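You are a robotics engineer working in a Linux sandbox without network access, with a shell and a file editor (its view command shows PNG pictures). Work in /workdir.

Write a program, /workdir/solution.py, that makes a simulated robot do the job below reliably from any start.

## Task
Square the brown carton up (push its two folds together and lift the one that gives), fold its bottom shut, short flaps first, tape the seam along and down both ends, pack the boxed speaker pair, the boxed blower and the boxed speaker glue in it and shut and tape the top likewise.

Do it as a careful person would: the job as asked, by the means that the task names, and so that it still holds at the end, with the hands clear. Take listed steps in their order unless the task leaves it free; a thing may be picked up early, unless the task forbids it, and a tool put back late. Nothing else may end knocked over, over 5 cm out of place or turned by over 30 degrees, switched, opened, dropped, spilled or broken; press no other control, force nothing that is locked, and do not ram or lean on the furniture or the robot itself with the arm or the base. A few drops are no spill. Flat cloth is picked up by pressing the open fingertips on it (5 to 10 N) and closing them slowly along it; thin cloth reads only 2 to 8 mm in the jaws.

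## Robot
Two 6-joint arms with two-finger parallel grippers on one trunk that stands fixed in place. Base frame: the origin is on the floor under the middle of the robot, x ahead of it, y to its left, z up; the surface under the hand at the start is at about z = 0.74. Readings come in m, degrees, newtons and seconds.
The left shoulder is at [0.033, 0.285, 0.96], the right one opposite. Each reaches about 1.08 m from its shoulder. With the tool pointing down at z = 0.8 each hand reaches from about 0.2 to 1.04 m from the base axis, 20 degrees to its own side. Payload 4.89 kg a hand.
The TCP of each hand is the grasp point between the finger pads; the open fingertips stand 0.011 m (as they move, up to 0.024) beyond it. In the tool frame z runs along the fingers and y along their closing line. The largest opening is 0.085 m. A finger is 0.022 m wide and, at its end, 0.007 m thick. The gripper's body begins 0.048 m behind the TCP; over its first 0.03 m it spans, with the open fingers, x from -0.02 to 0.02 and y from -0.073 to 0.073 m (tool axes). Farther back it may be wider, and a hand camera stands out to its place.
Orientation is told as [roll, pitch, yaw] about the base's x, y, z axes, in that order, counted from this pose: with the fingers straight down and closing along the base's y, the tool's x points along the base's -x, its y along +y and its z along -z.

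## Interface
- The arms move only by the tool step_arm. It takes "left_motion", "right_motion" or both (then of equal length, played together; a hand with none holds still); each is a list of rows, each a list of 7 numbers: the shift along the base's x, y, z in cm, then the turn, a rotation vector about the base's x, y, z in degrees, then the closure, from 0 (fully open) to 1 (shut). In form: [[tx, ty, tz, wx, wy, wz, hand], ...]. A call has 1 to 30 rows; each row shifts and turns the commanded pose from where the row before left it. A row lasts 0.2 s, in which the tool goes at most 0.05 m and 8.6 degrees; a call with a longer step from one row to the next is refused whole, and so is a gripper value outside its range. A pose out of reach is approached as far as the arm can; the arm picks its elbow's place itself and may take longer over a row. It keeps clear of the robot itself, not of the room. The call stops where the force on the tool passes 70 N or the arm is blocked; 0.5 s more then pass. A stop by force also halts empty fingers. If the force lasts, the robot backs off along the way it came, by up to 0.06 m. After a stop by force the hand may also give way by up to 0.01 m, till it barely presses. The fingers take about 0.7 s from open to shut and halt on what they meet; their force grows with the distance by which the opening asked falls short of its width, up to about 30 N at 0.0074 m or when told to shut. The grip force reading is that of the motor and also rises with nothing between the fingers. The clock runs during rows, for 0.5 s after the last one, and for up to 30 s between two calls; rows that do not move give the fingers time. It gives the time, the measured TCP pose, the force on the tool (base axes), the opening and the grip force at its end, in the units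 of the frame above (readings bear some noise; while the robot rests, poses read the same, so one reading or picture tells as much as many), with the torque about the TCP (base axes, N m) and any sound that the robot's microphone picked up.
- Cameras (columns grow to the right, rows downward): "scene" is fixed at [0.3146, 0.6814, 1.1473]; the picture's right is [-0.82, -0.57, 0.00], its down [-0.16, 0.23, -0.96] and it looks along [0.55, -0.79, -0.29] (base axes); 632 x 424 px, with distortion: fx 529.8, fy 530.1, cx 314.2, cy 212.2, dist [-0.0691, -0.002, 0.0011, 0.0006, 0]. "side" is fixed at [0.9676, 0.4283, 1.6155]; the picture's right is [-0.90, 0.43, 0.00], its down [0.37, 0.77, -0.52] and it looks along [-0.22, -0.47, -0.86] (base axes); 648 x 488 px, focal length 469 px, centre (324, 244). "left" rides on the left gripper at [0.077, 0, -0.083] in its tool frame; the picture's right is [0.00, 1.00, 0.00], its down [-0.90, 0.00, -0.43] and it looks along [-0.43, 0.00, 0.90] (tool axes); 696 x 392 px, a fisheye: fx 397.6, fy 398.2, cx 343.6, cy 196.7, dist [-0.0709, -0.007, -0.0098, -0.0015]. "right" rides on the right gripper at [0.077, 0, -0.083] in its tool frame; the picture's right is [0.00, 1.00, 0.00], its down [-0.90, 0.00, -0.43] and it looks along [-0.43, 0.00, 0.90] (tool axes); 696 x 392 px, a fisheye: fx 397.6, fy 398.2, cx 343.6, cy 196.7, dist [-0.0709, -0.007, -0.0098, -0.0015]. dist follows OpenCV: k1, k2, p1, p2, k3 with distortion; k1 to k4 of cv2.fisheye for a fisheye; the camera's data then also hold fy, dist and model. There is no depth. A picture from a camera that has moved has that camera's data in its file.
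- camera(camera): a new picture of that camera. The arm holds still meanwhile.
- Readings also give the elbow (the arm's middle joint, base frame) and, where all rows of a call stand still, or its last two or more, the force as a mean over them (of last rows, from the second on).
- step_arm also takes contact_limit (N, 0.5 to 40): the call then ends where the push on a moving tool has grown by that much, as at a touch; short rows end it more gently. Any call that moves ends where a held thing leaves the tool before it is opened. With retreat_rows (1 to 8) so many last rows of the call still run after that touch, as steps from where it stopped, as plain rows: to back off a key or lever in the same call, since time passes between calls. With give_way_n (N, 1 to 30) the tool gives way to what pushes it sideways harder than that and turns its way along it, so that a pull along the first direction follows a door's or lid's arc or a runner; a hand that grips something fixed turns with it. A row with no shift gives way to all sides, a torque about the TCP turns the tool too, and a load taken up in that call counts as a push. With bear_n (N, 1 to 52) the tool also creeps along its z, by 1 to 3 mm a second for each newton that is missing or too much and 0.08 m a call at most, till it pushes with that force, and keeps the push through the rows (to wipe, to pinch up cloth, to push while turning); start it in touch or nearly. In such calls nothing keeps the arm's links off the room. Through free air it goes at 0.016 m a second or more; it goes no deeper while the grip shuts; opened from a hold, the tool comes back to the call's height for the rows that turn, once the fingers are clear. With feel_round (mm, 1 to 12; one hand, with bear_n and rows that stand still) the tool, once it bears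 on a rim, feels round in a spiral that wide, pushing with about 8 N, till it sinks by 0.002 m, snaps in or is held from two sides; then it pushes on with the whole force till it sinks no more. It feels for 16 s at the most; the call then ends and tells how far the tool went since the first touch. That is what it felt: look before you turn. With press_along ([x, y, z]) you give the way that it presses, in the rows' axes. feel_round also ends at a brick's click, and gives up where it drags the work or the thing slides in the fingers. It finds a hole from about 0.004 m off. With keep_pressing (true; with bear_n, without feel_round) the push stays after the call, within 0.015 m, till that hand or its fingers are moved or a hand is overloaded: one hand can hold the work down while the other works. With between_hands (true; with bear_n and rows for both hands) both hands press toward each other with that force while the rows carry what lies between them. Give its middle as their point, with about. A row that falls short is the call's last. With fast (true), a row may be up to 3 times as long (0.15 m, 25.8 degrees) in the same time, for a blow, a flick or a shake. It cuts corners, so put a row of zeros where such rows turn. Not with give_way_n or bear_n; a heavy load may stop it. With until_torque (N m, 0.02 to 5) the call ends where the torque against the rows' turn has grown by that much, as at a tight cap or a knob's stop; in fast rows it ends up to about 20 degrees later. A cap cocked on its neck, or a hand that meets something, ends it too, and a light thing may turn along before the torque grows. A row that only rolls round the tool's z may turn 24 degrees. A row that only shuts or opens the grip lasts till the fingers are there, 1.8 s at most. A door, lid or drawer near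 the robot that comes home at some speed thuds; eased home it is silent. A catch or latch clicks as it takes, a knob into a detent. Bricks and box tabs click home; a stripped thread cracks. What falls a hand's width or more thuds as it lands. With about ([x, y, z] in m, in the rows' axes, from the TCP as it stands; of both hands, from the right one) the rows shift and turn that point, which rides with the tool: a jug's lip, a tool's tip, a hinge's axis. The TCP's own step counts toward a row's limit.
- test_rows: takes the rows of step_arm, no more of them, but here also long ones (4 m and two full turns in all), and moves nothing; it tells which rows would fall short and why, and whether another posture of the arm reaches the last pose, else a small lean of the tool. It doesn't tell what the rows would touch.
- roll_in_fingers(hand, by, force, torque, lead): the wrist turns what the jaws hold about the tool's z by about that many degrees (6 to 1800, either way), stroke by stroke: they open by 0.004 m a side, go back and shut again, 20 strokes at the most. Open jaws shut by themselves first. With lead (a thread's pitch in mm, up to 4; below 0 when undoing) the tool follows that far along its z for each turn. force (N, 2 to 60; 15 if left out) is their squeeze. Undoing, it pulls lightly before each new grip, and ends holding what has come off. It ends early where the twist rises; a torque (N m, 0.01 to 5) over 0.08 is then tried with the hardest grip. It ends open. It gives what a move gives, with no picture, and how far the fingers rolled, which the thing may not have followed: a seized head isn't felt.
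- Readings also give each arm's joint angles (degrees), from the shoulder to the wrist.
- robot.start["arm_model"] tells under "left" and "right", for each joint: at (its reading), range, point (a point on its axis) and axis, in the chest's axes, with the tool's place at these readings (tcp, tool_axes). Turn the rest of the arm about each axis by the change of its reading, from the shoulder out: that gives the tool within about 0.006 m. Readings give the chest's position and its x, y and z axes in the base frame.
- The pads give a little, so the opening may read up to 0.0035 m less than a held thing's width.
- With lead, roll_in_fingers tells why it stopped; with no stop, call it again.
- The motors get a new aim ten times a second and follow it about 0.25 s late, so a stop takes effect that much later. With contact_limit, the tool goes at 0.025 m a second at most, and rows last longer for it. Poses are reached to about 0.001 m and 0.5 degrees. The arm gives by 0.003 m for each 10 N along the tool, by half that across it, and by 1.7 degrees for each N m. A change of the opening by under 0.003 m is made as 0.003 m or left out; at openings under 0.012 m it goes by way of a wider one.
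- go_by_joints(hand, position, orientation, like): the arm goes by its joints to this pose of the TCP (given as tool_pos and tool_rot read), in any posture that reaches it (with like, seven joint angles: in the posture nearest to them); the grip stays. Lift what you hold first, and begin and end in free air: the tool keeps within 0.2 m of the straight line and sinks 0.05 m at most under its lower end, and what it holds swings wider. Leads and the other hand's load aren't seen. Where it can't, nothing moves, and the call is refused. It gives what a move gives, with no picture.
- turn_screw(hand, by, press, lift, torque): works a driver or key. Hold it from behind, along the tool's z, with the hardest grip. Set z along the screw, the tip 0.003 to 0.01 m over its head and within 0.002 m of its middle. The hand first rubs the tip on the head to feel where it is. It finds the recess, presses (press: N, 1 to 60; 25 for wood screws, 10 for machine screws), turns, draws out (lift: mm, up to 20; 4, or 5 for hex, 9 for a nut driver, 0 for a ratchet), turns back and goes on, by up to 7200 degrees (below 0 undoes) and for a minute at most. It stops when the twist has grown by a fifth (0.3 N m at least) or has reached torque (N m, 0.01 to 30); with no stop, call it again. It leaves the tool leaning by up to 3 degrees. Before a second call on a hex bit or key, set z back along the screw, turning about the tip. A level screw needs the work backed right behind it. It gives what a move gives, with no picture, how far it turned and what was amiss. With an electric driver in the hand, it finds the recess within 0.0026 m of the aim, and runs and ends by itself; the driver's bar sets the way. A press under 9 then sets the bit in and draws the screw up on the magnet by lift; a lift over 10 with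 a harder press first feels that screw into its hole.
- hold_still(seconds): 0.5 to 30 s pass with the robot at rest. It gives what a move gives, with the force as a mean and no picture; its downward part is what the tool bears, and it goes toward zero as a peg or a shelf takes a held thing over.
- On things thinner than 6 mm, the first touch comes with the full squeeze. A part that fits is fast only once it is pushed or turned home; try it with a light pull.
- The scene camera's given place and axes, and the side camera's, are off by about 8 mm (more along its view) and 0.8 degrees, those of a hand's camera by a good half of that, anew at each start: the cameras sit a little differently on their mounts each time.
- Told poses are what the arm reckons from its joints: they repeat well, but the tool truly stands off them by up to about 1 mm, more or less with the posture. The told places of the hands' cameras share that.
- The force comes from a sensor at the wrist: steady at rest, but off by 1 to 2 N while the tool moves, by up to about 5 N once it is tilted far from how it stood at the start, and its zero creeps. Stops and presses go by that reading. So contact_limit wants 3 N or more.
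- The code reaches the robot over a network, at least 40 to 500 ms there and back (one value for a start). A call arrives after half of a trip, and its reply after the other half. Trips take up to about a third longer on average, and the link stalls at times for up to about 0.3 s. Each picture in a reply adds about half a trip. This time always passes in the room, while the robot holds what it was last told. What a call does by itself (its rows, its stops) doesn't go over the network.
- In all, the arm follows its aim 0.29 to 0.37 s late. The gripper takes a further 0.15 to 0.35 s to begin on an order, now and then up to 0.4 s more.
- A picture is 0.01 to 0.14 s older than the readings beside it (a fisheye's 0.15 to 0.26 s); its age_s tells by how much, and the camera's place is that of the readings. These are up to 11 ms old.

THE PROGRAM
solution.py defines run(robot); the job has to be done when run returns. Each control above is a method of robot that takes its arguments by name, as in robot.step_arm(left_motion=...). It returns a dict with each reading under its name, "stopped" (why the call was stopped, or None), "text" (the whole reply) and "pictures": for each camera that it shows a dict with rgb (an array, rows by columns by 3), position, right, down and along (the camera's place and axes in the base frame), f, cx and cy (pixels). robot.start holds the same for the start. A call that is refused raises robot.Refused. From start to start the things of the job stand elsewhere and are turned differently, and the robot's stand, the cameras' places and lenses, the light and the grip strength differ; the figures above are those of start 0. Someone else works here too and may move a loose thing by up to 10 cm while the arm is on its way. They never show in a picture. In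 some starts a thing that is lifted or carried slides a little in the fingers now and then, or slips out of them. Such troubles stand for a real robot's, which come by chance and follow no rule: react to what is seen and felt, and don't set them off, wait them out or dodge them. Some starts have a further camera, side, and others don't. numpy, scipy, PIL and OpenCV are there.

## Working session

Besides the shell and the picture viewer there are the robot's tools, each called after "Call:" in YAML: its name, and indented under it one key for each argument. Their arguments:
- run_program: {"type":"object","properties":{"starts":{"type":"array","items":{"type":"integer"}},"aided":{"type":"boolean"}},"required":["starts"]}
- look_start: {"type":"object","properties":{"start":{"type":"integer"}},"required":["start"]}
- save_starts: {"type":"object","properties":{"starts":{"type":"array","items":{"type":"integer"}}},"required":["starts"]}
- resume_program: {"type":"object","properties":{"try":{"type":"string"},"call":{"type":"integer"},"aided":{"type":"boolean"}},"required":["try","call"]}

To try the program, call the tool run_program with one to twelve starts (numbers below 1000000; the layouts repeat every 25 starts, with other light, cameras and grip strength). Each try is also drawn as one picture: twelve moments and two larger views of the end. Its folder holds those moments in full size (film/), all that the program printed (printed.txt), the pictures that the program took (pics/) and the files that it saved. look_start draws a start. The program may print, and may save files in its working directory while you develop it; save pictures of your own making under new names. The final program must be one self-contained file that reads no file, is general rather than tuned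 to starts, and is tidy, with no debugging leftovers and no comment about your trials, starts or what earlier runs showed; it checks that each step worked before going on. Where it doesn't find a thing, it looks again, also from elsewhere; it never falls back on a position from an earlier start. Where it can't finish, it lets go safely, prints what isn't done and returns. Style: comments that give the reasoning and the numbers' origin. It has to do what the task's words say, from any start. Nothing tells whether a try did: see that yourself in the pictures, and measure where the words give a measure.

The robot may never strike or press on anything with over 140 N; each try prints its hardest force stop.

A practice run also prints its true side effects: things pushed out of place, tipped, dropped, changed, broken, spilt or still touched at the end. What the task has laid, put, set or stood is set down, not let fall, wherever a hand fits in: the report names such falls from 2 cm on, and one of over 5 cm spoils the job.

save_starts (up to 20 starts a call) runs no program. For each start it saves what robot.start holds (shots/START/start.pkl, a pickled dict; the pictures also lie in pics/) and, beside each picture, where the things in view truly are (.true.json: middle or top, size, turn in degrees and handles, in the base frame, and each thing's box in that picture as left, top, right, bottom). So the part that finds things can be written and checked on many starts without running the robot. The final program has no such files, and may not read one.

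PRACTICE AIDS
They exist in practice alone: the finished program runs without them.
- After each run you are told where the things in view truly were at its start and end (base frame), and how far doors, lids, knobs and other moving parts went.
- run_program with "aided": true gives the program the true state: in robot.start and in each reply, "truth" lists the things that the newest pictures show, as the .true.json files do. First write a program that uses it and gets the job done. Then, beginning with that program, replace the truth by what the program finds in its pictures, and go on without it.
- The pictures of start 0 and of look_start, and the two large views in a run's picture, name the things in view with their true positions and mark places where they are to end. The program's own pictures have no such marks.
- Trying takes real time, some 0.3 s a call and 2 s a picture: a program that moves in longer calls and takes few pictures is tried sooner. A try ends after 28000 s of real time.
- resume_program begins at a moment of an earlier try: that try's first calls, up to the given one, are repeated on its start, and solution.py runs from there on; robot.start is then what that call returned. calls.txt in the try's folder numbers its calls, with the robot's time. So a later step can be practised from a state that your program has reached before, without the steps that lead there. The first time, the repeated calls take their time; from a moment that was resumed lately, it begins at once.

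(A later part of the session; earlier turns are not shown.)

View /workdir/tmp/side_0.png

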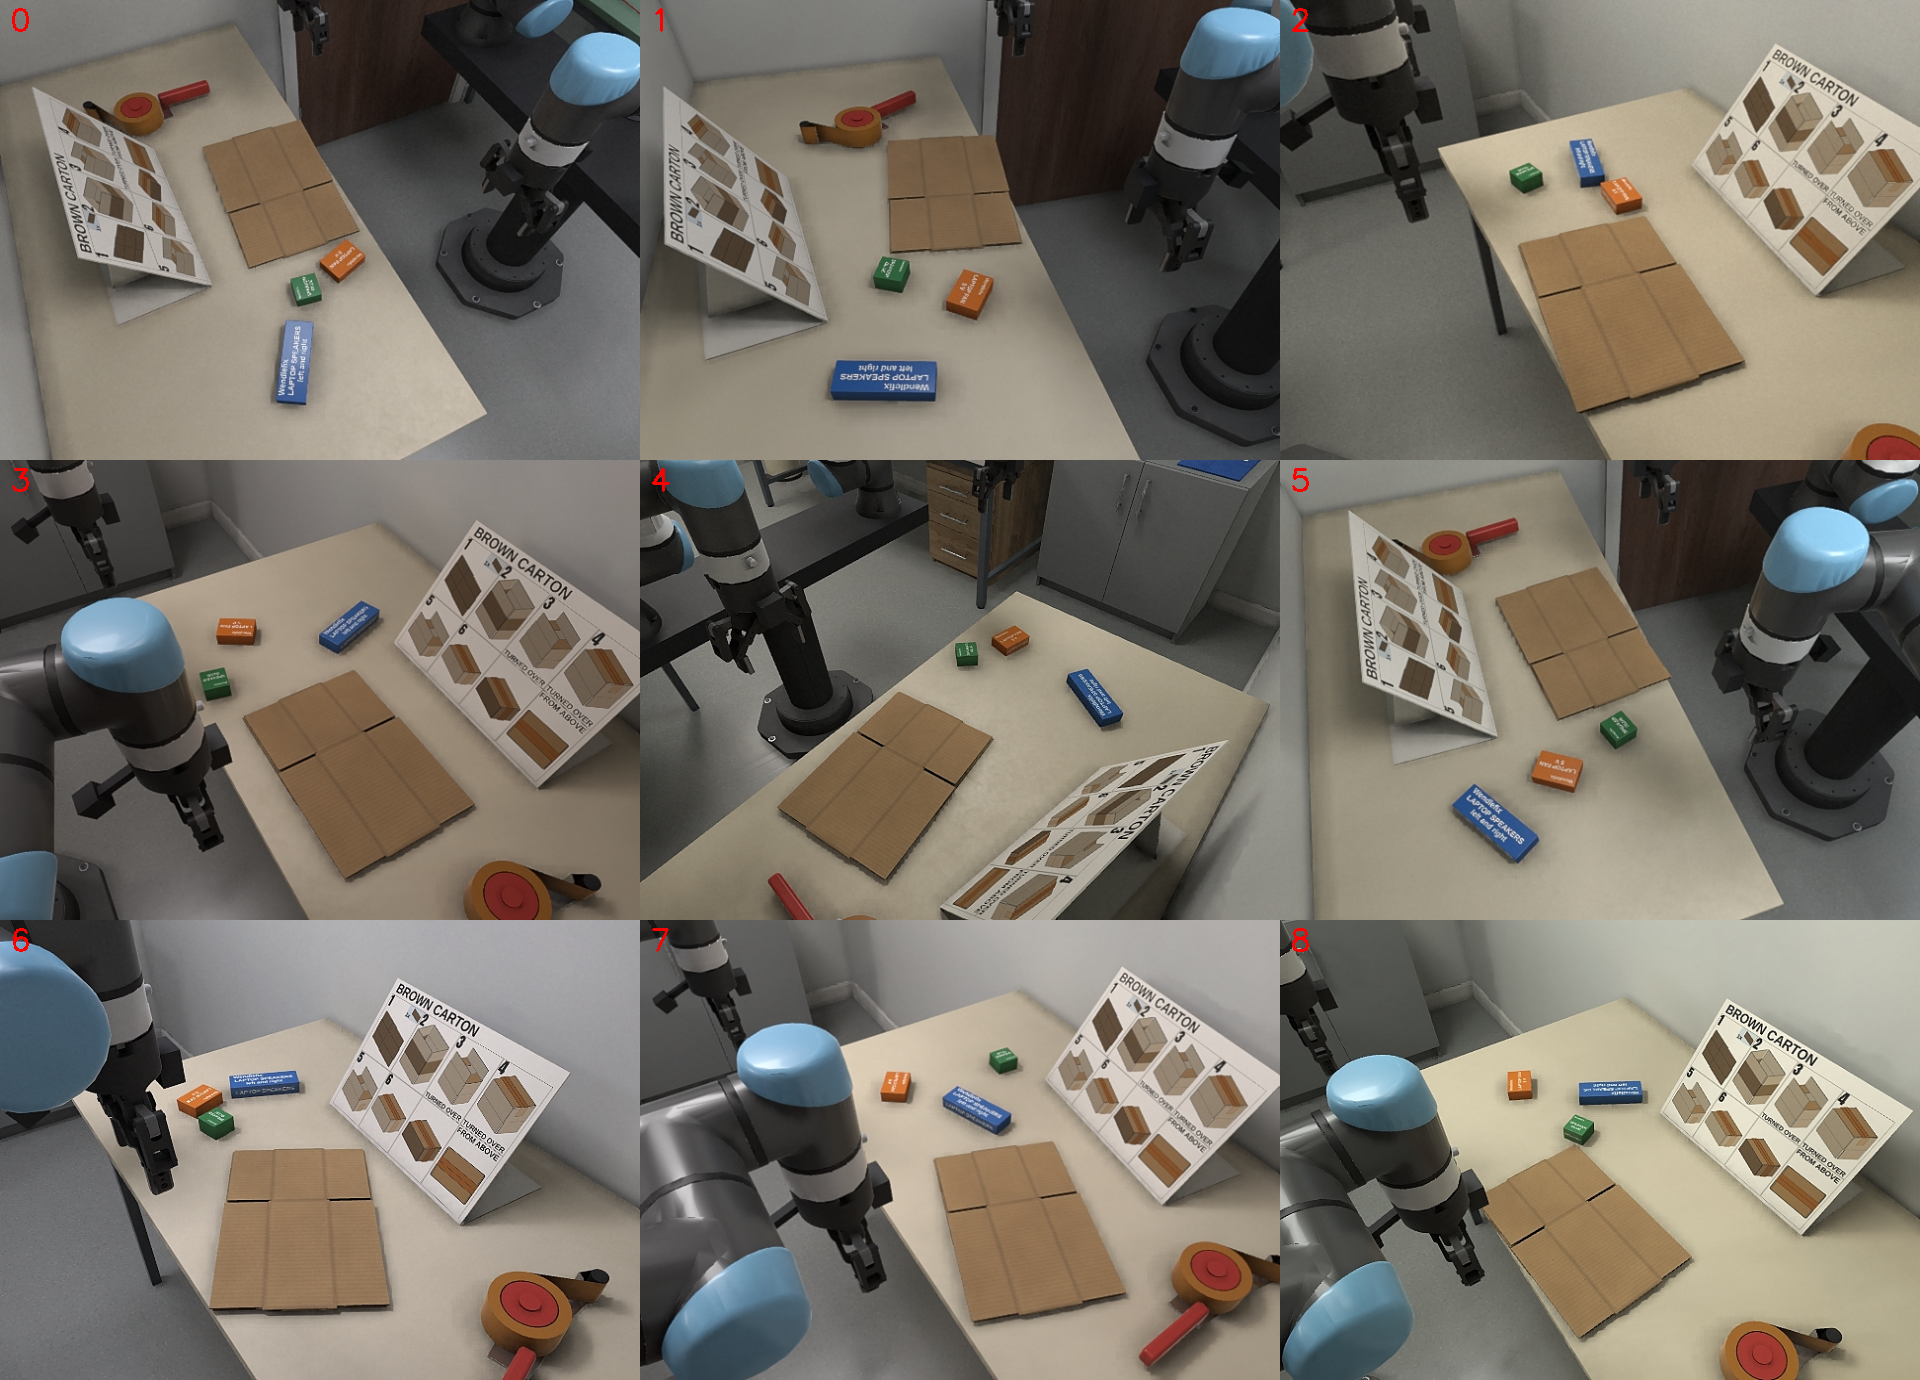

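View /workdir/tmp/scene_0.png

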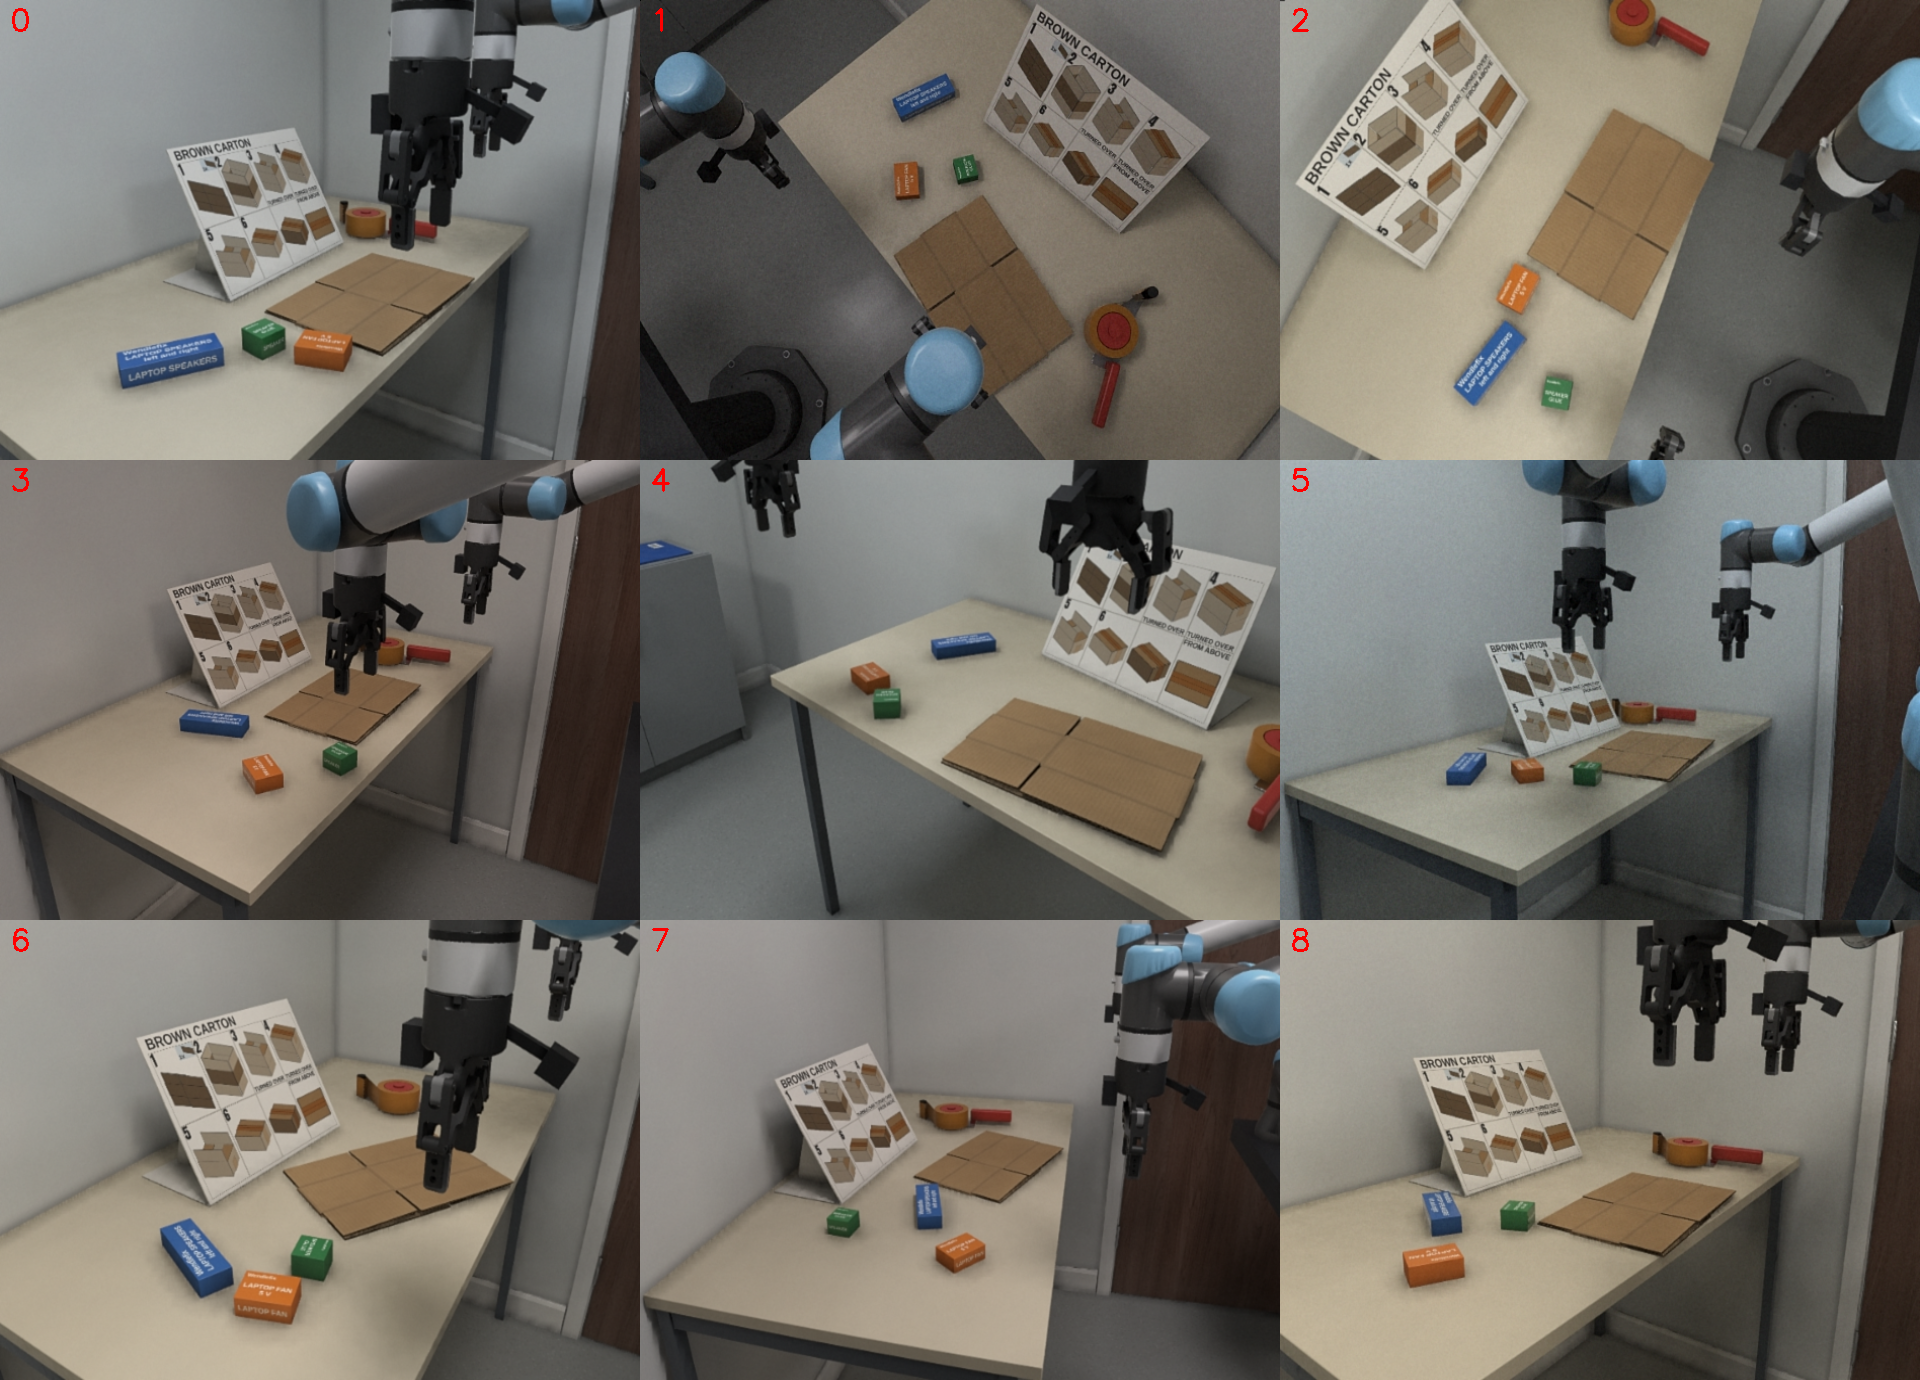

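View /workdir/tmp/side_9.png

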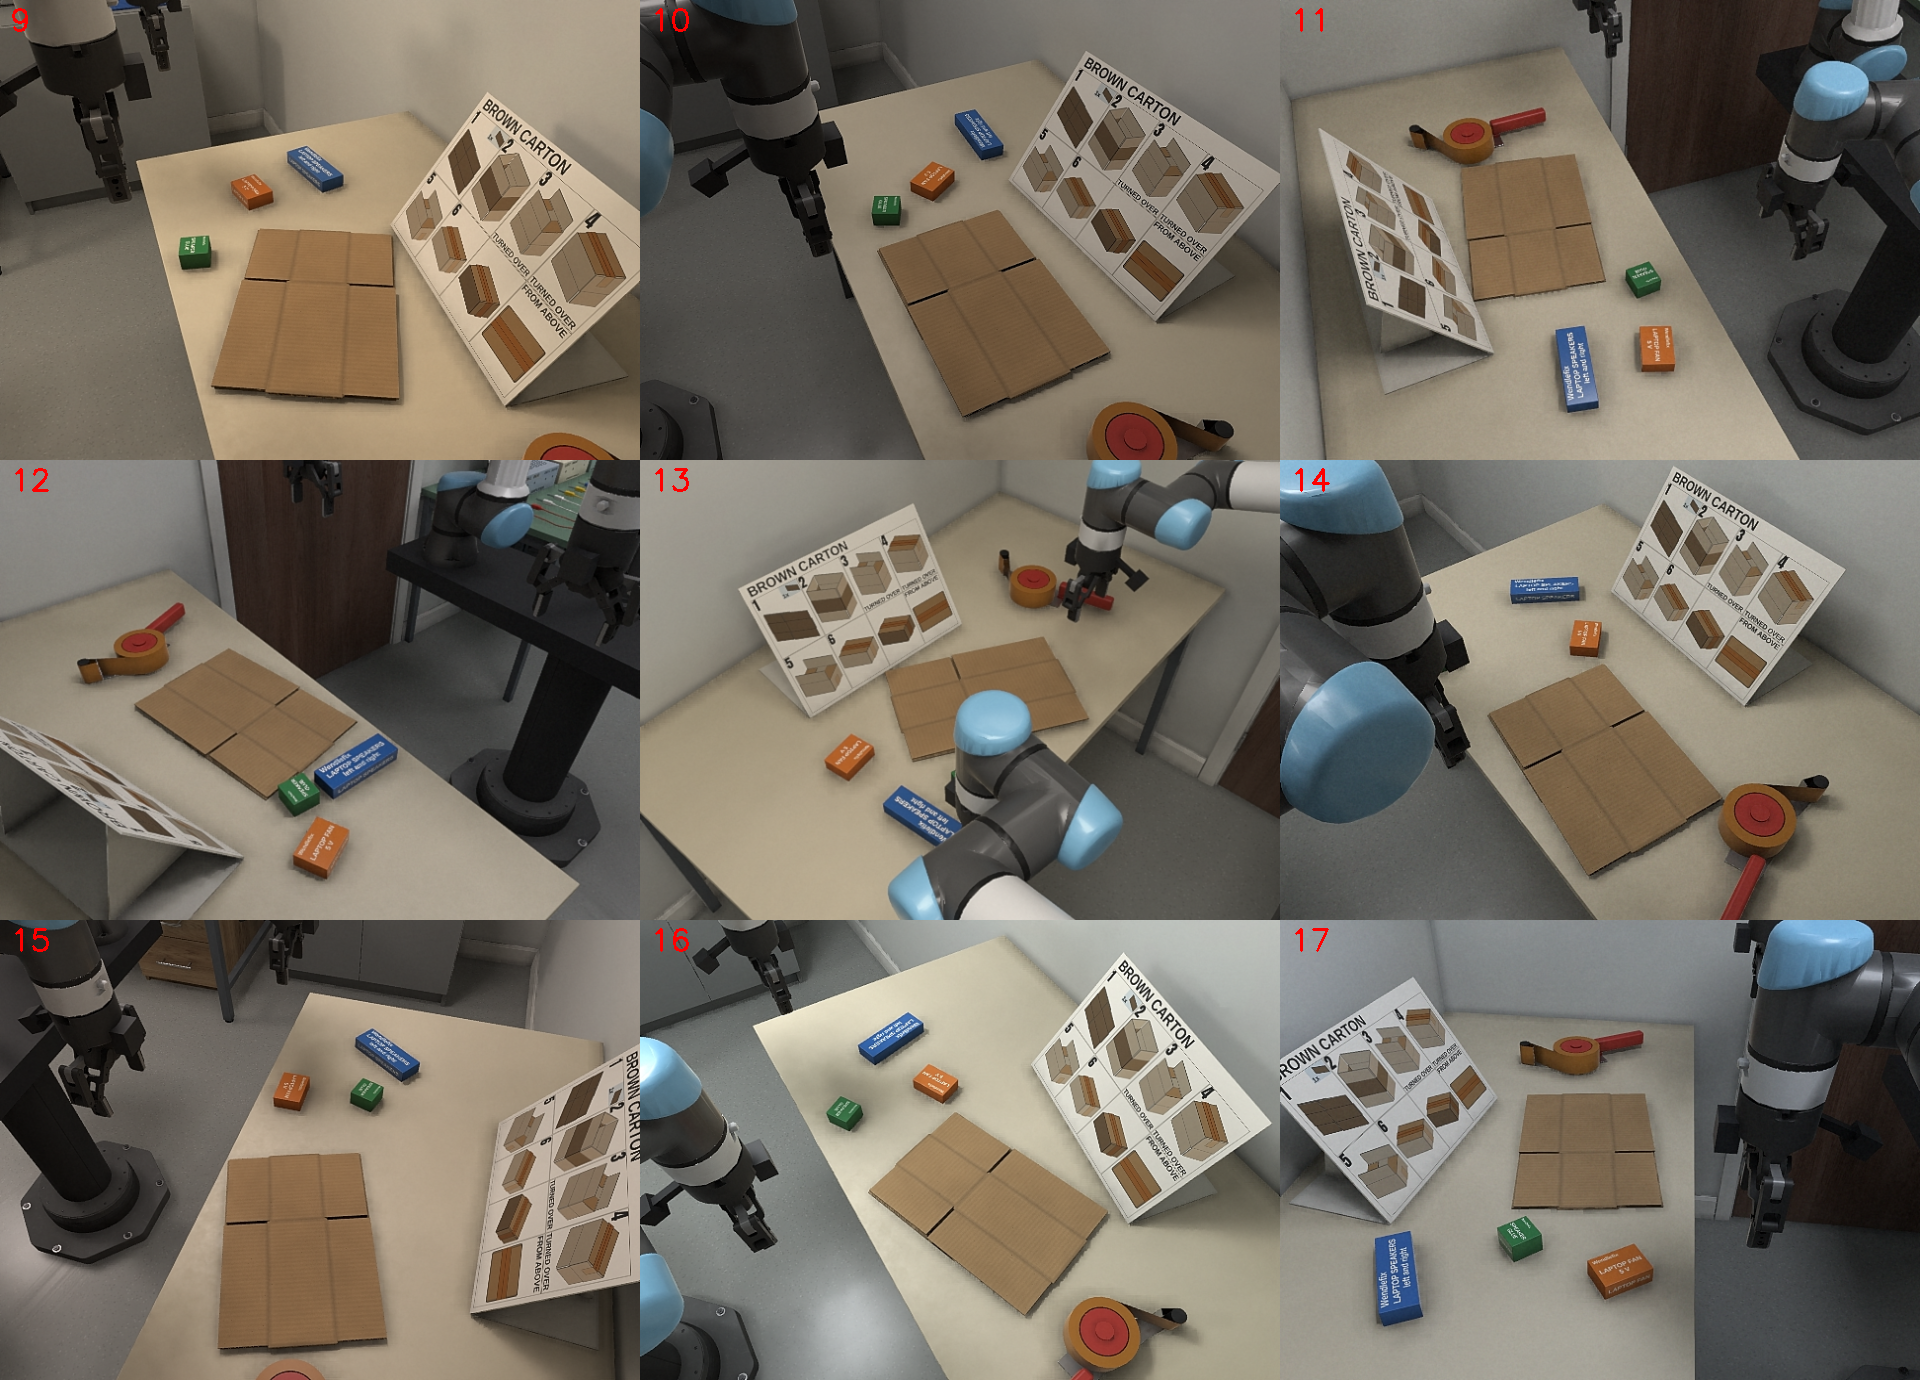

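```bash
cd /workdir; python3 -c "
import json,pickle
d=json.load(open('shots/1/pics/000_side.true.json'))
for t in d['things']: print(t)
for s in range(25):
    d=pickle.load(open(f'shots/{s}/start.pkl','rb'))
    print(s,d['left_tool_pos'],d['right_tool_pos'],d['left_tool_rot'],d['chest position'],list(d['pictures']), d['pictures']['left']['rgb'].shape, d['pictures']['left']['f'], d['pictures']['left'].get('model'), d['arm_model']['left']['point'][0])
"
```

```text
{'name': 'brown carton', 'centre': [0.825, -0.181, 0.742], 'size': [0.22, 0.101, 0.004], 'yaw': -98.0, 'tilt': 0, 'foot_top_z': [0.74, 0.743], 'box': [293, 261, 349, 268]}
{'name': 'boxed speaker pair', 'centre': [1.012, 0.18, 0.755], 'size': [0.15, 0.052, 0.03], 'yaw': -15.0, 'tilt': 0, 'foot_top_z': [0.74, 0.77], 'box': [193, 382, 301, 426]}
{'name': 'brown carton inside', 'top': [0.781, -0.175, 0.818], 'size': [0.208, 0.138], 'yaw': -98.0}
{'name': 'boxed blower', 'centre': [0.847, 0.049, 0.755], 'size': [0.078, 0.056, 0.03], 'yaw': 53.0, 'tilt': 0, 'foot_top_z': [0.74, 0.77], 'box': [310, 285, 358, 340]}
{'name': 'boxed speaker glue', 'centre': [0.97, -0.025, 0.758], 'size': [0.05, 0.05, 0.036], 'yaw': 63.0, 'tilt': 0, 'foot_top_z': [0.74, 0.776], 'box': [236, 272, 274, 311]}
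{'name': 'brown carton back bottom flap', 'centre': [0.717, -0.317, 0.751], 'handles': [[0.682, -0.349, 0.751]], 'moves': 'turns', 'axis': [-0.14, -0.99, 0.0], 'pivot': [0.755, -0.323, 0.751], 'now': 0.0, 'shut_open': [90.0, 0.0], 'box': [327, 143, 374, 206]}
{'name': 'brown carton back wall', 'centre': [0.805, -0.33, 0.751], 'moves': 'turns', 'axis': [-0.99, 0.14, 0.0], 'pivot': [0.789, -0.439, 0.749], 'now': 178.0, 'shut_open': [90.0, 0.0], 'box': [283, 144, 338, 210]}
{'name': 'brown carton front bottom flap', 'centre': [0.737, -0.169, 0.742], 'handles': [[0.713, -0.129, 0.742]], 'moves': 'turns', 'axis': [0.14, 0.99, 0.0], 'pivot': [0.775, -0.174, 0.742], 'now': 0.0, 'shut_open': [90.0, 0.0], 'box': [338, 204, 387, 262]}
{'name': 'brown carton left bottom flap', 'centre': [0.746, -0.135, 0.748], 'handles': [[0.713, -0.154, 0.749]], 'moves': 'turns', 'axis': [-0.14, -0.99, 0.03], 'pivot': [0.784, -0.14, 0.748], 'now': 0.0, 'shut_open': [90.0, 0.0], 'box': [336, 204, 386, 261]}
{'name': 'brown carton back top flap', 'centre': [0.893, -0.342, 0.751], 'handles': [[0.922, -0.346, 0.751]], 'moves': 'turns', 'axis': [0.14, 0.99, 0.0], 'pivot': [0.855, -0.337, 0.751], 'now': 0.0, 'shut_open': [90.0, 0.0], 'box': [251, 147, 288, 212]}
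{'name': 'brown carton left wall', 'centre': [0.83, -0.146, 0.748], 'moves': 'turns', 'axis': [-0.99, 0.14, 0.0], 'pivot': [0.82, -0.221, 0.749], 'now': 2.0, 'shut_open': [90.0, 0.0], 'box': [290, 206, 346, 266]}
{'name': 'brown carton front top flap', 'centre': [0.913, -0.194, 0.742], 'handles': [[0.943, -0.198, 0.742]], 'moves': 'turns', 'axis': [-0.14, -0.99, 0.0], 'pivot': [0.876, -0.188, 0.742], 'now': 0.0, 'shut_open': [90.0, 0.0], 'box': [252, 209, 293, 269]}
{'name': 'brown carton left top flap', 'centre': [0.914, -0.158, 0.748], 'handles': [[0.944, -0.162, 0.748]], 'moves': 'turns', 'axis': [0.14, 0.99, -0.03], 'pivot': [0.877, -0.153, 0.748], 'now': 0.0, 'shut_open': [90.0, 0.0], 'box': [253, 210, 296, 268]}
{'name': 'red tape gun', 'centre': [0.947, -0.529, 0.769], 'size': [0.307, 0.125, 0.058], 'yaw': 28.0, 'tilt': 0, 'foot_top_z': [0.74, 0.798], 'handles': [[0.873, -0.589, 0.769]], 'box': [161, 96, 280, 156]}
0 [0.5273, 0.1903, 1.0048] [0.6276, -0.3344, 1.009] [0.0, 0.0, 0.0] [-0.0002, -0.0, 0.96] ['scene', 'right', 'left', 'side'] (392, 696, 3) 397.6 fisheye [0.06, 0.42, 0.0]
1 [0.6406, 0.1762, 0.9757] [0.6803, -0.3089, 1.0448] [0.0, -0.1, 0.0] [-0.0, 0.0001, 0.9602] ['scene', 'right', 'left', 'side'] (392, 696, 3) 397.6 fisheye [0.06, 0.42, 0.0]
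2 [0.6003, 0.2036, 1.0016] [0.525, -0.1973, 1.0541] [0.0, 0.0, 0.0] [-0.0001, 0.0, 0.96] ['scene', 'right', 'left', 'side'] (392, 696, 3) 397.6 fisheye [0.06, 0.42, 0.0]
3 [0.548, 0.1189, 0.9929] [0.5147, -0.382, 0.9804] [-0.1, -0.1, 0.0] [-0.0001, 0.0001, 0.9599] ['scene', 'right', 'left', 'side'] (392, 696, 3) 397.6 fisheye [0.06, 0.42, 0.0]
4 [0.6402, 0.2561, 1.0638] [0.6797, -0.3663, 1.0615] [0.0, 0.0, 0.0] [-0.0002, 0.0, 0.9601] ['scene', 'right', 'left', 'side'] (392, 696, 3) 397.6 fisheye [0.06, 0.42, 0.0]
5 [0.6311, 0.167, 1.0311] [0.5445, -0.3432, 0.9804] [0.0, 0.0, 0.0] [-0.0003, -0.0001, 0.9598] ['scene', 'right', 'left', 'side'] (392, 696, 3) 397.6 fisheye [0.06, 0.42, 0.0]
6 [0.5857, 0.2701, 0.9984] [0.5599, -0.2079, 1.0588] [0.0, 0.0, 0.0] [-0.0001, -0.0002, 0.96] ['scene', 'right', 'left', 'side'] (392, 696, 3) 397.6 fisheye [0.06, 0.42, 0.0]
7 [0.5363, 0.2918, 0.9762] [0.5243, -0.2789, 1.0087] [0.0, 0.0, 0.0] [-0.0001, -0.0001, 0.9599] ['scene', 'right', 'left', 'side'] (392, 696, 3) 397.6 fisheye [0.06, 0.42, 0.0]
8 [0.5189, 0.2116, 1.0516] [0.5559, -0.2404, 1.0106] [0.0, 0.0, 0.0] [-0.0001, 0.0001, 0.96] ['scene', 'right', 'left', 'side'] (392, 696, 3) 397.6 fisheye [0.06, 0.42, 0.0]
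9 [0.6842, 0.3377, 1.0135] [0.5723, -0.1724, 1.0775] [0.0, 0.0, 0.0] [-0.0002, -0.0001, 0.9601] ['scene', 'right', 'left', 'side'] (392, 696, 3) 397.6 fisheye [0.06, 0.42, 0.0]
10 [0.5432, 0.1399, 1.0764] [0.6034, -0.3458, 1.0529] [0.0, 0.1, 0.1] [-0.0, -0.0001, 0.9601] ['scene', 'right', 'left', 'side'] (392, 696, 3) 397.6 fisheye [0.06, 0.42, 0.0]
11 [0.543, 0.1369, 1.0097] [0.6359, -0.405, 1.0421] [0.0, 0.1, 0.0] [0.0002, -0.0, 0.9598] ['scene', 'right', 'left', 'side'] (392, 696, 3) 397.6 fisheye [0.06, 0.42, 0.0]
12 [0.5407, 0.147, 1.0711] [0.5541, -0.3959, 1.0784] [0.0, 0.0, 0.0] [-0.0002, -0.0, 0.9599] ['scene', 'right', 'left', 'side'] (392, 696, 3) 397.6 fisheye [0.06, 0.42, 0.0]
13 [0.5243, 0.1989, 0.9926] [0.7017, -0.3255, 0.9799] [0.0, 0.0, 0.0] [0.0, -0.0, 0.9601] ['scene', 'right', 'left', 'side'] (392, 696, 3) 397.6 fisheye [0.06, 0.42, 0.0]
14 [0.521, 0.2064, 1.0749] [0.5259, -0.1927, 1.0779] [0.0, 0.0, 0.2] [-0.0002, -0.0001, 0.9599] ['scene', 'right', 'left', 'side'] (392, 696, 3) 397.6 fisheye [0.06, 0.42, 0.0]
15 [0.6777, 0.1614, 0.9729] [0.5845, -0.2796, 1.0482] [0.0, 0.0, -0.1] [-0.0001, 0.0, 0.9602] ['scene', 'right', 'left', 'side'] (392, 696, 3) 397.6 fisheye [0.06, 0.42, 0.0]
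16 [0.6976, 0.211, 0.9909] [0.5232, -0.1996, 1.0051] [0.0, 0.0, 0.1] [-0.0, -0.0001, 0.9599] ['scene', 'right', 'left', 'side'] (392, 696, 3) 397.6 fisheye [0.06, 0.42, 0.0]
17 [0.5583, 0.2463, 0.9897] [0.5232, -0.2016, 1.0491] [0.0, 0.0, 0.0] [-0.0001, -0.0001, 0.9601] ['scene', 'right', 'left', 'side'] (392, 696, 3) 397.6 fisheye [0.06, 0.42, 0.0]
18 [0.533, 0.1748, 1.004] [0.6681, -0.2537, 1.0727] [0.0, 0.0, 0.0] [-0.0, 0.0001, 0.96] ['scene', 'right', 'left', 'side'] (392, 696, 3) 397.6 fisheye [0.06, 0.42, 0.0]
19 [0.6378, 0.1898, 1.0128] [0.5713, -0.289, 1.0074] [0.0, 0.0, 0.0] [0.0002, 0.0, 0.9602] ['scene', 'right', 'left', 'side'] (392, 696, 3) 397.6 fisheye [0.06, 0.42, 0.0]
20 [0.6227, 0.1904, 1.0415] [0.6207, -0.3534, 1.0649] [0.0, 0.0, -0.1] [0.0001, 0.0002, 0.9602] ['scene', 'right', 'left', 'side'] (392, 696, 3) 397.6 fisheye [0.06, 0.42, 0.0]
21 [0.5484, 0.1136, 0.9828] [0.6345, -0.3958, 1.012] [0.0, 0.0, -0.1] [-0.0, -0.0001, 0.96] ['scene', 'right', 'left', 'side'] (392, 696, 3) 397.6 fisheye [0.06, 0.42, 0.0]
22 [0.6306, 0.2798, 1.0805] [0.5884, -0.3064, 1.0704] [0.0, 0.0, 0.0] [0.0002, 0.0002, 0.9599] ['scene', 'right', 'left', 'side'] (392, 696, 3) 397.6 fisheye [0.06, 0.42, 0.0]
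23 [0.576, 0.174, 1.0211] [0.5304, -0.3707, 1.0347] [0.0, 0.0, 0.0] [0.0001, -0.0001, 0.9599] ['scene', 'right', 'left', 'side'] (392, 696, 3) 397.6 fisheye [0.06, 0.42, 0.0]
24 [0.5802, 0.1884, 0.9834] [0.6428, -0.4246, 1.0012] [0.0, 0.0, 0.0] [0.0002, 0.0, 0.96] ['scene', 'right', 'left', 'side'] (392, 696, 3) 397.6 fisheye [0.06, 0.42, 0.0]
```

```bash
mkdir -p /workdir/dev; cd /workdir/dev; cat > lib0.py <<'EOF'
import numpy as np, cv2, pickle, json, math
from scipy.spatial.transform import Rotation as Rot, Slerp

R0 = np.diag([-1.0, 1.0, -1.0])
def rpy_to_R(r): return Rot.from_euler('xyz', r, degrees=True).as_matrix() @ R0
def R_to_rpy(R): return Rot.from_matrix(R @ R0).as_euler('xyz', degrees=True)
def unit(v):
    v = np.asarray(v, float); return v / np.linalg.norm(v)
def rot(axis, deg): return Rot.from_rotvec(unit(axis) * np.radians(deg)).as_matrix()
def tool_R(z, y=None, x=None):
    z = unit(z)
    if y is not None:
        y = np.asarray(y, float); y = unit(y - z * (y @ z)); x = np.cross(y, z)
    else:
        x = np.asarray(x, float); x = unit(x - z * (x @ z)); y = np.cross(z, x)
    return np.column_stack([x, y, z])
def A(*v): return np.array(v, float)

class Bot:
    def __init__(s, robot):
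        s.r = robot; s.last = robot.start; s.truth = {}
        s.grip = {h: float(np.clip(1 - s.last[h + '_width'] / 0.085, 0, 1)) for h in ('left', 'right')}
        for h in s.grip:
            if s.last[h + '_grasp_force'] > 10: s.grip[h] = 1.0
        s.take(robot.start)
    def take(s, rep):
        if 'left_tool_pos' in rep: s.last = rep
        t = rep.get('truth')
        if t:
            for th in (t['things'] if isinstance(t, dict) else t): s.truth[th['name']] = th
        return rep
    def pos(s, h): return np.array(s.last[h + '_tool_pos'], float)
    def R(s, h): return rpy_to_R(s.last[h + '_tool_rot'])
    def F(s, h): return np.array(s.last[h + '_wrist_force'], float)
    def rows(s, h, wps, step, turn):
        p, R, g = s.pos(h), s.R(h), s.grip[h]
        out = []
        for wp in wps:
            p1 = p if wp[0] is None else np.asarray(wp[0], float)
            R1 = R if len(wp) < 2 or wp[1] is None else wp[1]
            g = g if len(wp) < 3 or wp[2] is None else wp[2]
            rv = Rot.from_matrix(R1 @ R.T).as_rotvec(degrees=True)
            n = max(1, math.ceil(np.linalg.norm(p1 - p) / step - 1e-6), math.ceil(np.linalg.norm(rv) / turn - 1e-6))
            if len(wp) > 3: n = max(n, wp[3])
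            out += [list((p1 - p) * 100 / n) + list(rv / n) + [g]] * n
            p, R = p1, R1
        return out
    def move(s, left=None, right=None, step=0.04, turn=8.0, say=None, **kw):
        rows = {h: s.rows(h, w, step, turn) for h, w in (('left', left), ('right', right)) if w}
        n = max(len(r) for r in rows.values())
        for h, r in rows.items(): r += [[0.0] * 6 + [r[-1][6]]] * (n - len(r))
        for i in range(0, n, 30):
            rep = s.take(s.r.step_arm(**{h + '_motion': [[float(x) for x in row] for row in r[i:i + 30]] for h, r in rows.items()}, **kw))
            for h, r in rows.items(): s.grip[h] = r[min(n, i + 30) - 1][6]
            if rep['stopped']: break
        if say is not None:
            print(say, 't=%.1f' % rep['clock'], 'stopped:', rep['stopped'], ' | '.join('%s p=%s r=%s F=%s w=%.4f g=%.0f' % (h, rep[h + '_tool_pos'], rep[h + '_tool_rot'], rep[h + '_wrist_force'], rep[h + '_width'], rep[h + '_grasp_force']) for h in rows))
        return rep
    def pic(s, cam, name=None):
        rep = s.take(s.r.camera(camera=cam))
        p = rep['pictures'][cam]
        if name:
            cv2.imwrite(name + '.png', p['rgb'][:, :, ::-1]); pickle.dump(p, open(name + '.pkl', 'wb'))
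        return p
EOF
cat > e1.py <<'EOF'
def run(robot):
    b = Bot(robot)
    print(robot.start.keys()); print(type(robot.start['truth']))
    print([m for m in dir(robot) if not m.startswith('_')])
    g = b.truth['red tape gun']; c = A(*g['centre']); print(g)
    rep = b.move(right=[(c + A(-0.04, 0, 0.20), R0)], say='above')
    print(rep['text']); print(rep.keys(), list(rep['pictures']))
    b.pic('right', 'gun_top')
    R = rot([0, 1, 0], 25) @ R0
    b.move(right=[(c + A(0.03, 0, 0.16), R)], say='above2')
    b.pic('right', 'gun_top2')
    b.move(right=[(c + A(0.08, 0.07, 0.07), R)], say='above3')
    b.pic('right', 'gun_top3')
    b.move(right=[(c + A(-0.06, -0.03, 0.08), R)], say='above4')
    b.pic('right', 'gun_top4')
    b.move(right=[(c + A(-0.06, -0.03, 0.25), R0)], say='up')
    R = rot([0, 1, 0], -30) @ R0
    b.move(right=[(A(0.88, -0.2, 1.02), R)], say='card')
    rep = robot.camera(camera='right'); print(rep['text'], rep.keys())
    b.pic('right', 'card')
    for k, v in b.truth.items(): print(v)
EOF
cat lib0.py e1.py > ../solution.py
```

```text
(no output)
```

Call:
run_program:
  starts: [1]
  aided: true

```text
start 1: the program ran to its end; ended at 12 s after 12 calls; force stops 0; side effects: none; picture: runs/003_start1/film.png
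truly, at the start (base frame, m): brown carton middle [0.825, -0.181, 0.742], turned -98.0 degrees; boxed speaker pair middle [1.012, 0.18, 0.755], turned -15.0 degrees; brown carton inside top [0.781, -0.175, 0.818], turned -98.0 degrees; boxed blower middle [0.847, 0.049, 0.755], turned 53.0 degrees; boxed speaker glue middle [0.97, -0.025, 0.758], turned 63.0 degrees; brown carton back bottom flap middle [0.717, -0.317, 0.751], turned to 0.0 degrees (shut 90.0, open 0.0); brown carton back wall middle [0.805, -0.33, 0.751], turned to 178.0 degrees (shut 90.0, open 0.0); brown carton front bottom flap middle [0.737, -0.169, 0.742], turned to 0.0 degrees (shut 90.0, open 0.0); brown carton left bottom flap middle [0.746, -0.135, 0.748], turned to 0.0 degrees (shut 90.0, open 0.0); brown carton back top flap middle [0.893, -0.342, 0.751], turned to 0.0 degrees (shut 90.0, open 0.0); brown carton left wall middle [0.83, -0.146, 0.748], turned to 2.0 degrees (shut 90.0, open 0.0); brown carton front top flap middle [0.913, -0.194, 0.742], turned to 0.0 degrees (shut 90.0, open 0.0); brown carton left top flap middle [0.914, -0.158, 0.748], turned to 0.0 degrees (shut 90.0, open 0.0); red tape gun middle [0.947, -0.529, 0.769], turned 28.0 degrees
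truly, at the end (base frame, m): brown carton middle [0.825, -0.181, 0.742], turned -98.0 degrees; boxed speaker pair middle [1.012, 0.18, 0.755], turned -15.0 degrees; brown carton inside top [0.781, -0.175, 0.818], turned -98.0 degrees; boxed blower middle [0.847, 0.049, 0.755], turned 53.0 degrees; boxed speaker glue middle [0.97, -0.025, 0.758], turned 63.0 degrees; brown carton left top flap middle [0.914, -0.158, 0.748], turned to 0.0 degrees (shut 90.0, open 0.0); brown carton front top flap middle [0.913, -0.194, 0.742], turned to 0.0 degrees (shut 90.0, open 0.0); brown carton left wall middle [0.83, -0.146, 0.748], turned to 2.0 degrees (shut 90.0, open 0.0); brown carton back top flap middle [0.893, -0.342, 0.751], turned to 0.0 degrees (shut 90.0, open 0.0); brown carton back wall middle [0.805, -0.33, 0.751], turned to 178.0 degrees (shut 90.0, open 0.0); brown carton left bottom flap middle [0.746, -0.135, 0.748], turned to 0.0 degrees (shut 90.0, open 0.0); brown carton front bottom flap middle [0.737, -0.169, 0.742], turned to 0.0 degrees (shut 90.0, open 0.0); brown carton back bottom flap middle [0.717, -0.317, 0.751], turned to 0.0 degrees (shut 90.0, open 0.0); carton leaflet middle [1.213, -0.152, 0.873], turned -82.0 degrees; red tape gun middle [0.947, -0.529, 0.769], turned 28.0 degrees
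truly, parts that move: brown carton back bottom flap turns from 90 (shut) to 0 (open) degrees: 0 at the start, 0 to 0 on the way, 0 at the end; brown carton back wall turns from 90 (shut) to 0 (open) degrees: 178 at the start, 178 to 178 on the way, 178 at the end; brown carton front bottom flap turns from 90 (shut) to 0 (open) degrees: 0 at the start, 0 to 0 on the way, 0 at the end; brown carton left bottom flap turns from 90 (shut) to 0 (open) degrees: 0 at the start, 0 to 0 on the way, 0 at the end; brown carton back top flap turns from 90 (shut) to 0 (open) degrees: 0 at the start, 0 to 0 on the way, 0 at the end; brown carton left wall turns from 90 (shut) to 0 (open) degrees: 2 at the start, 2 to 2 on the way, 2 at the end; brown carton front top flap turns from 90 (shut) to 0 (open) degrees: 0 at the start, 0 to 0 on the way, 0 at the end; brown carton left top flap turns from 90 (shut) to 0 (open) degrees: 0 at the start, 0 to 0 on the way, 0 at the end
: [90.0, 0.0]}
{'name': 'brown carton back wall', 'centre': [0.805, -0.33, 0.751], 'moves': 'turns', 'axis': [-0.99, 0.14, 0.0], 'pivot': [0.789, -0.439, 0.749], 'now': 178.0, 'shut_open': [90.0, 0.0]}
{'name': 'brown carton front bottom flap', 'centre': [0.737, -0.169, 0.742], 'handles': [[0.713, -0.129, 0.742]], 'moves': 'turns', 'axis': [0.14, 0.99, 0.0], 'pivot': [0.775, -0.174, 0.742], 'now': 0.0, 'shut_open': [90.0, 0.0]}
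{'name': 'brown carton left bottom flap', 'centre': [0.746, -0.135, 0.748], 'handles': [[0.713, -0.154, 0.749]], 'moves': 'turns', 'axis': [-0.14, -0.99, 0.03], 'pivot': [0.784, -0.14, 0.748], 'now': 0.0, 'shut_open': [90.0, 0.0]}
{'name': 'brown carton back top flap', 'centre': [0.893, -0.342, 0.751], 'handles': [[0.922, -0.346, 0.751]], 'moves': 'turns', 'axis': [0.14, 0.99, 0.0], 'pivot': [0.855, -0.337, 0.751], 'now': 0.0, 'shut_open': [90.0, 0.0]}
{'name': 'brown carton left wall', 'centre': [0.83, -0.146, 0.748], 'moves': 'turns', 'axis': [-0.99, 0.14, 0.0], 'pivot': [0.82, -0.221, 0.749], 'now': 2.0, 'shut_open': [90.0, 0.0]}
{'name': 'brown carton front top flap', 'centre': [0.913, -0.194, 0.742], 'handles': [[0.943, -0.198, 0.742]], 'moves': 'turns', 'axis': [-0.14, -0.99, 0.0], 'pivot': [0.876, -0.188, 0.742], 'now': 0.0, 'shut_open': [90.0, 0.0]}
{'name': 'brown carton left top flap', 'centre': [0.914, -0.158, 0.748], 'handles': [[0.944, -0.162, 0.748]], 'moves': 'turns', 'axis': [0.14, 0.99, -0.03], 'pivot': [0.877, -0.153, 0.748], 'now': 0.0, 'shut_open': [90.0, 0.0]}
{'name': 'red tape gun', 'centre': [0.947, -0.529, 0.769], 'size': [0.307, 0.125, 0.058], 'yaw': 28.0, 'tilt': 0, 'foot_top_z': [0.74, 0.798], 'handles': [[0.873, -0.589, 0.769]]}
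{'name': 'brown carton right top flap', 'centre': [0.884, -0.376, 0.744], 'handles': [[0.913, -0.38, 0.744]], 'moves': 'turns', 'axis': [-0.14, -0.99, 0.03], 'pivot': [0.846, -0.371, 0.744], 'now': -0.0, 'shut_open': [90.0, 0.0]}
{'name': 'brown carton right wall', 'centre': [0.8, -0.365, 0.744], 'moves': 'turns', 'axis': [-0.99, 0.14, 0.0], 'pivot': [0.81, -0.29, 0.743], 'now': 2.0, 'shut_open': [90.0, 0.0]}
{'name': 'brown carton right bottom flap', 'centre': [0.716, -0.353, 0.744], 'handles': [[0.69, -0.325, 0.744]], 'moves': 'turns', 'axis': [0.14, 0.99, -0.03], 'pivot': [0.754, -0.358, 0.744], 'now': -0.0, 'shut_open': [90.0, 0.0]}
{'name': 'carton leaflet', 'centre': [1.213, -0.152, 0.873], 'size': [0.42, 0.193, 0.265], 'yaw': -82.0, 'tilt': 0, 'foot_top_z': [0.74, 1.005]}
```

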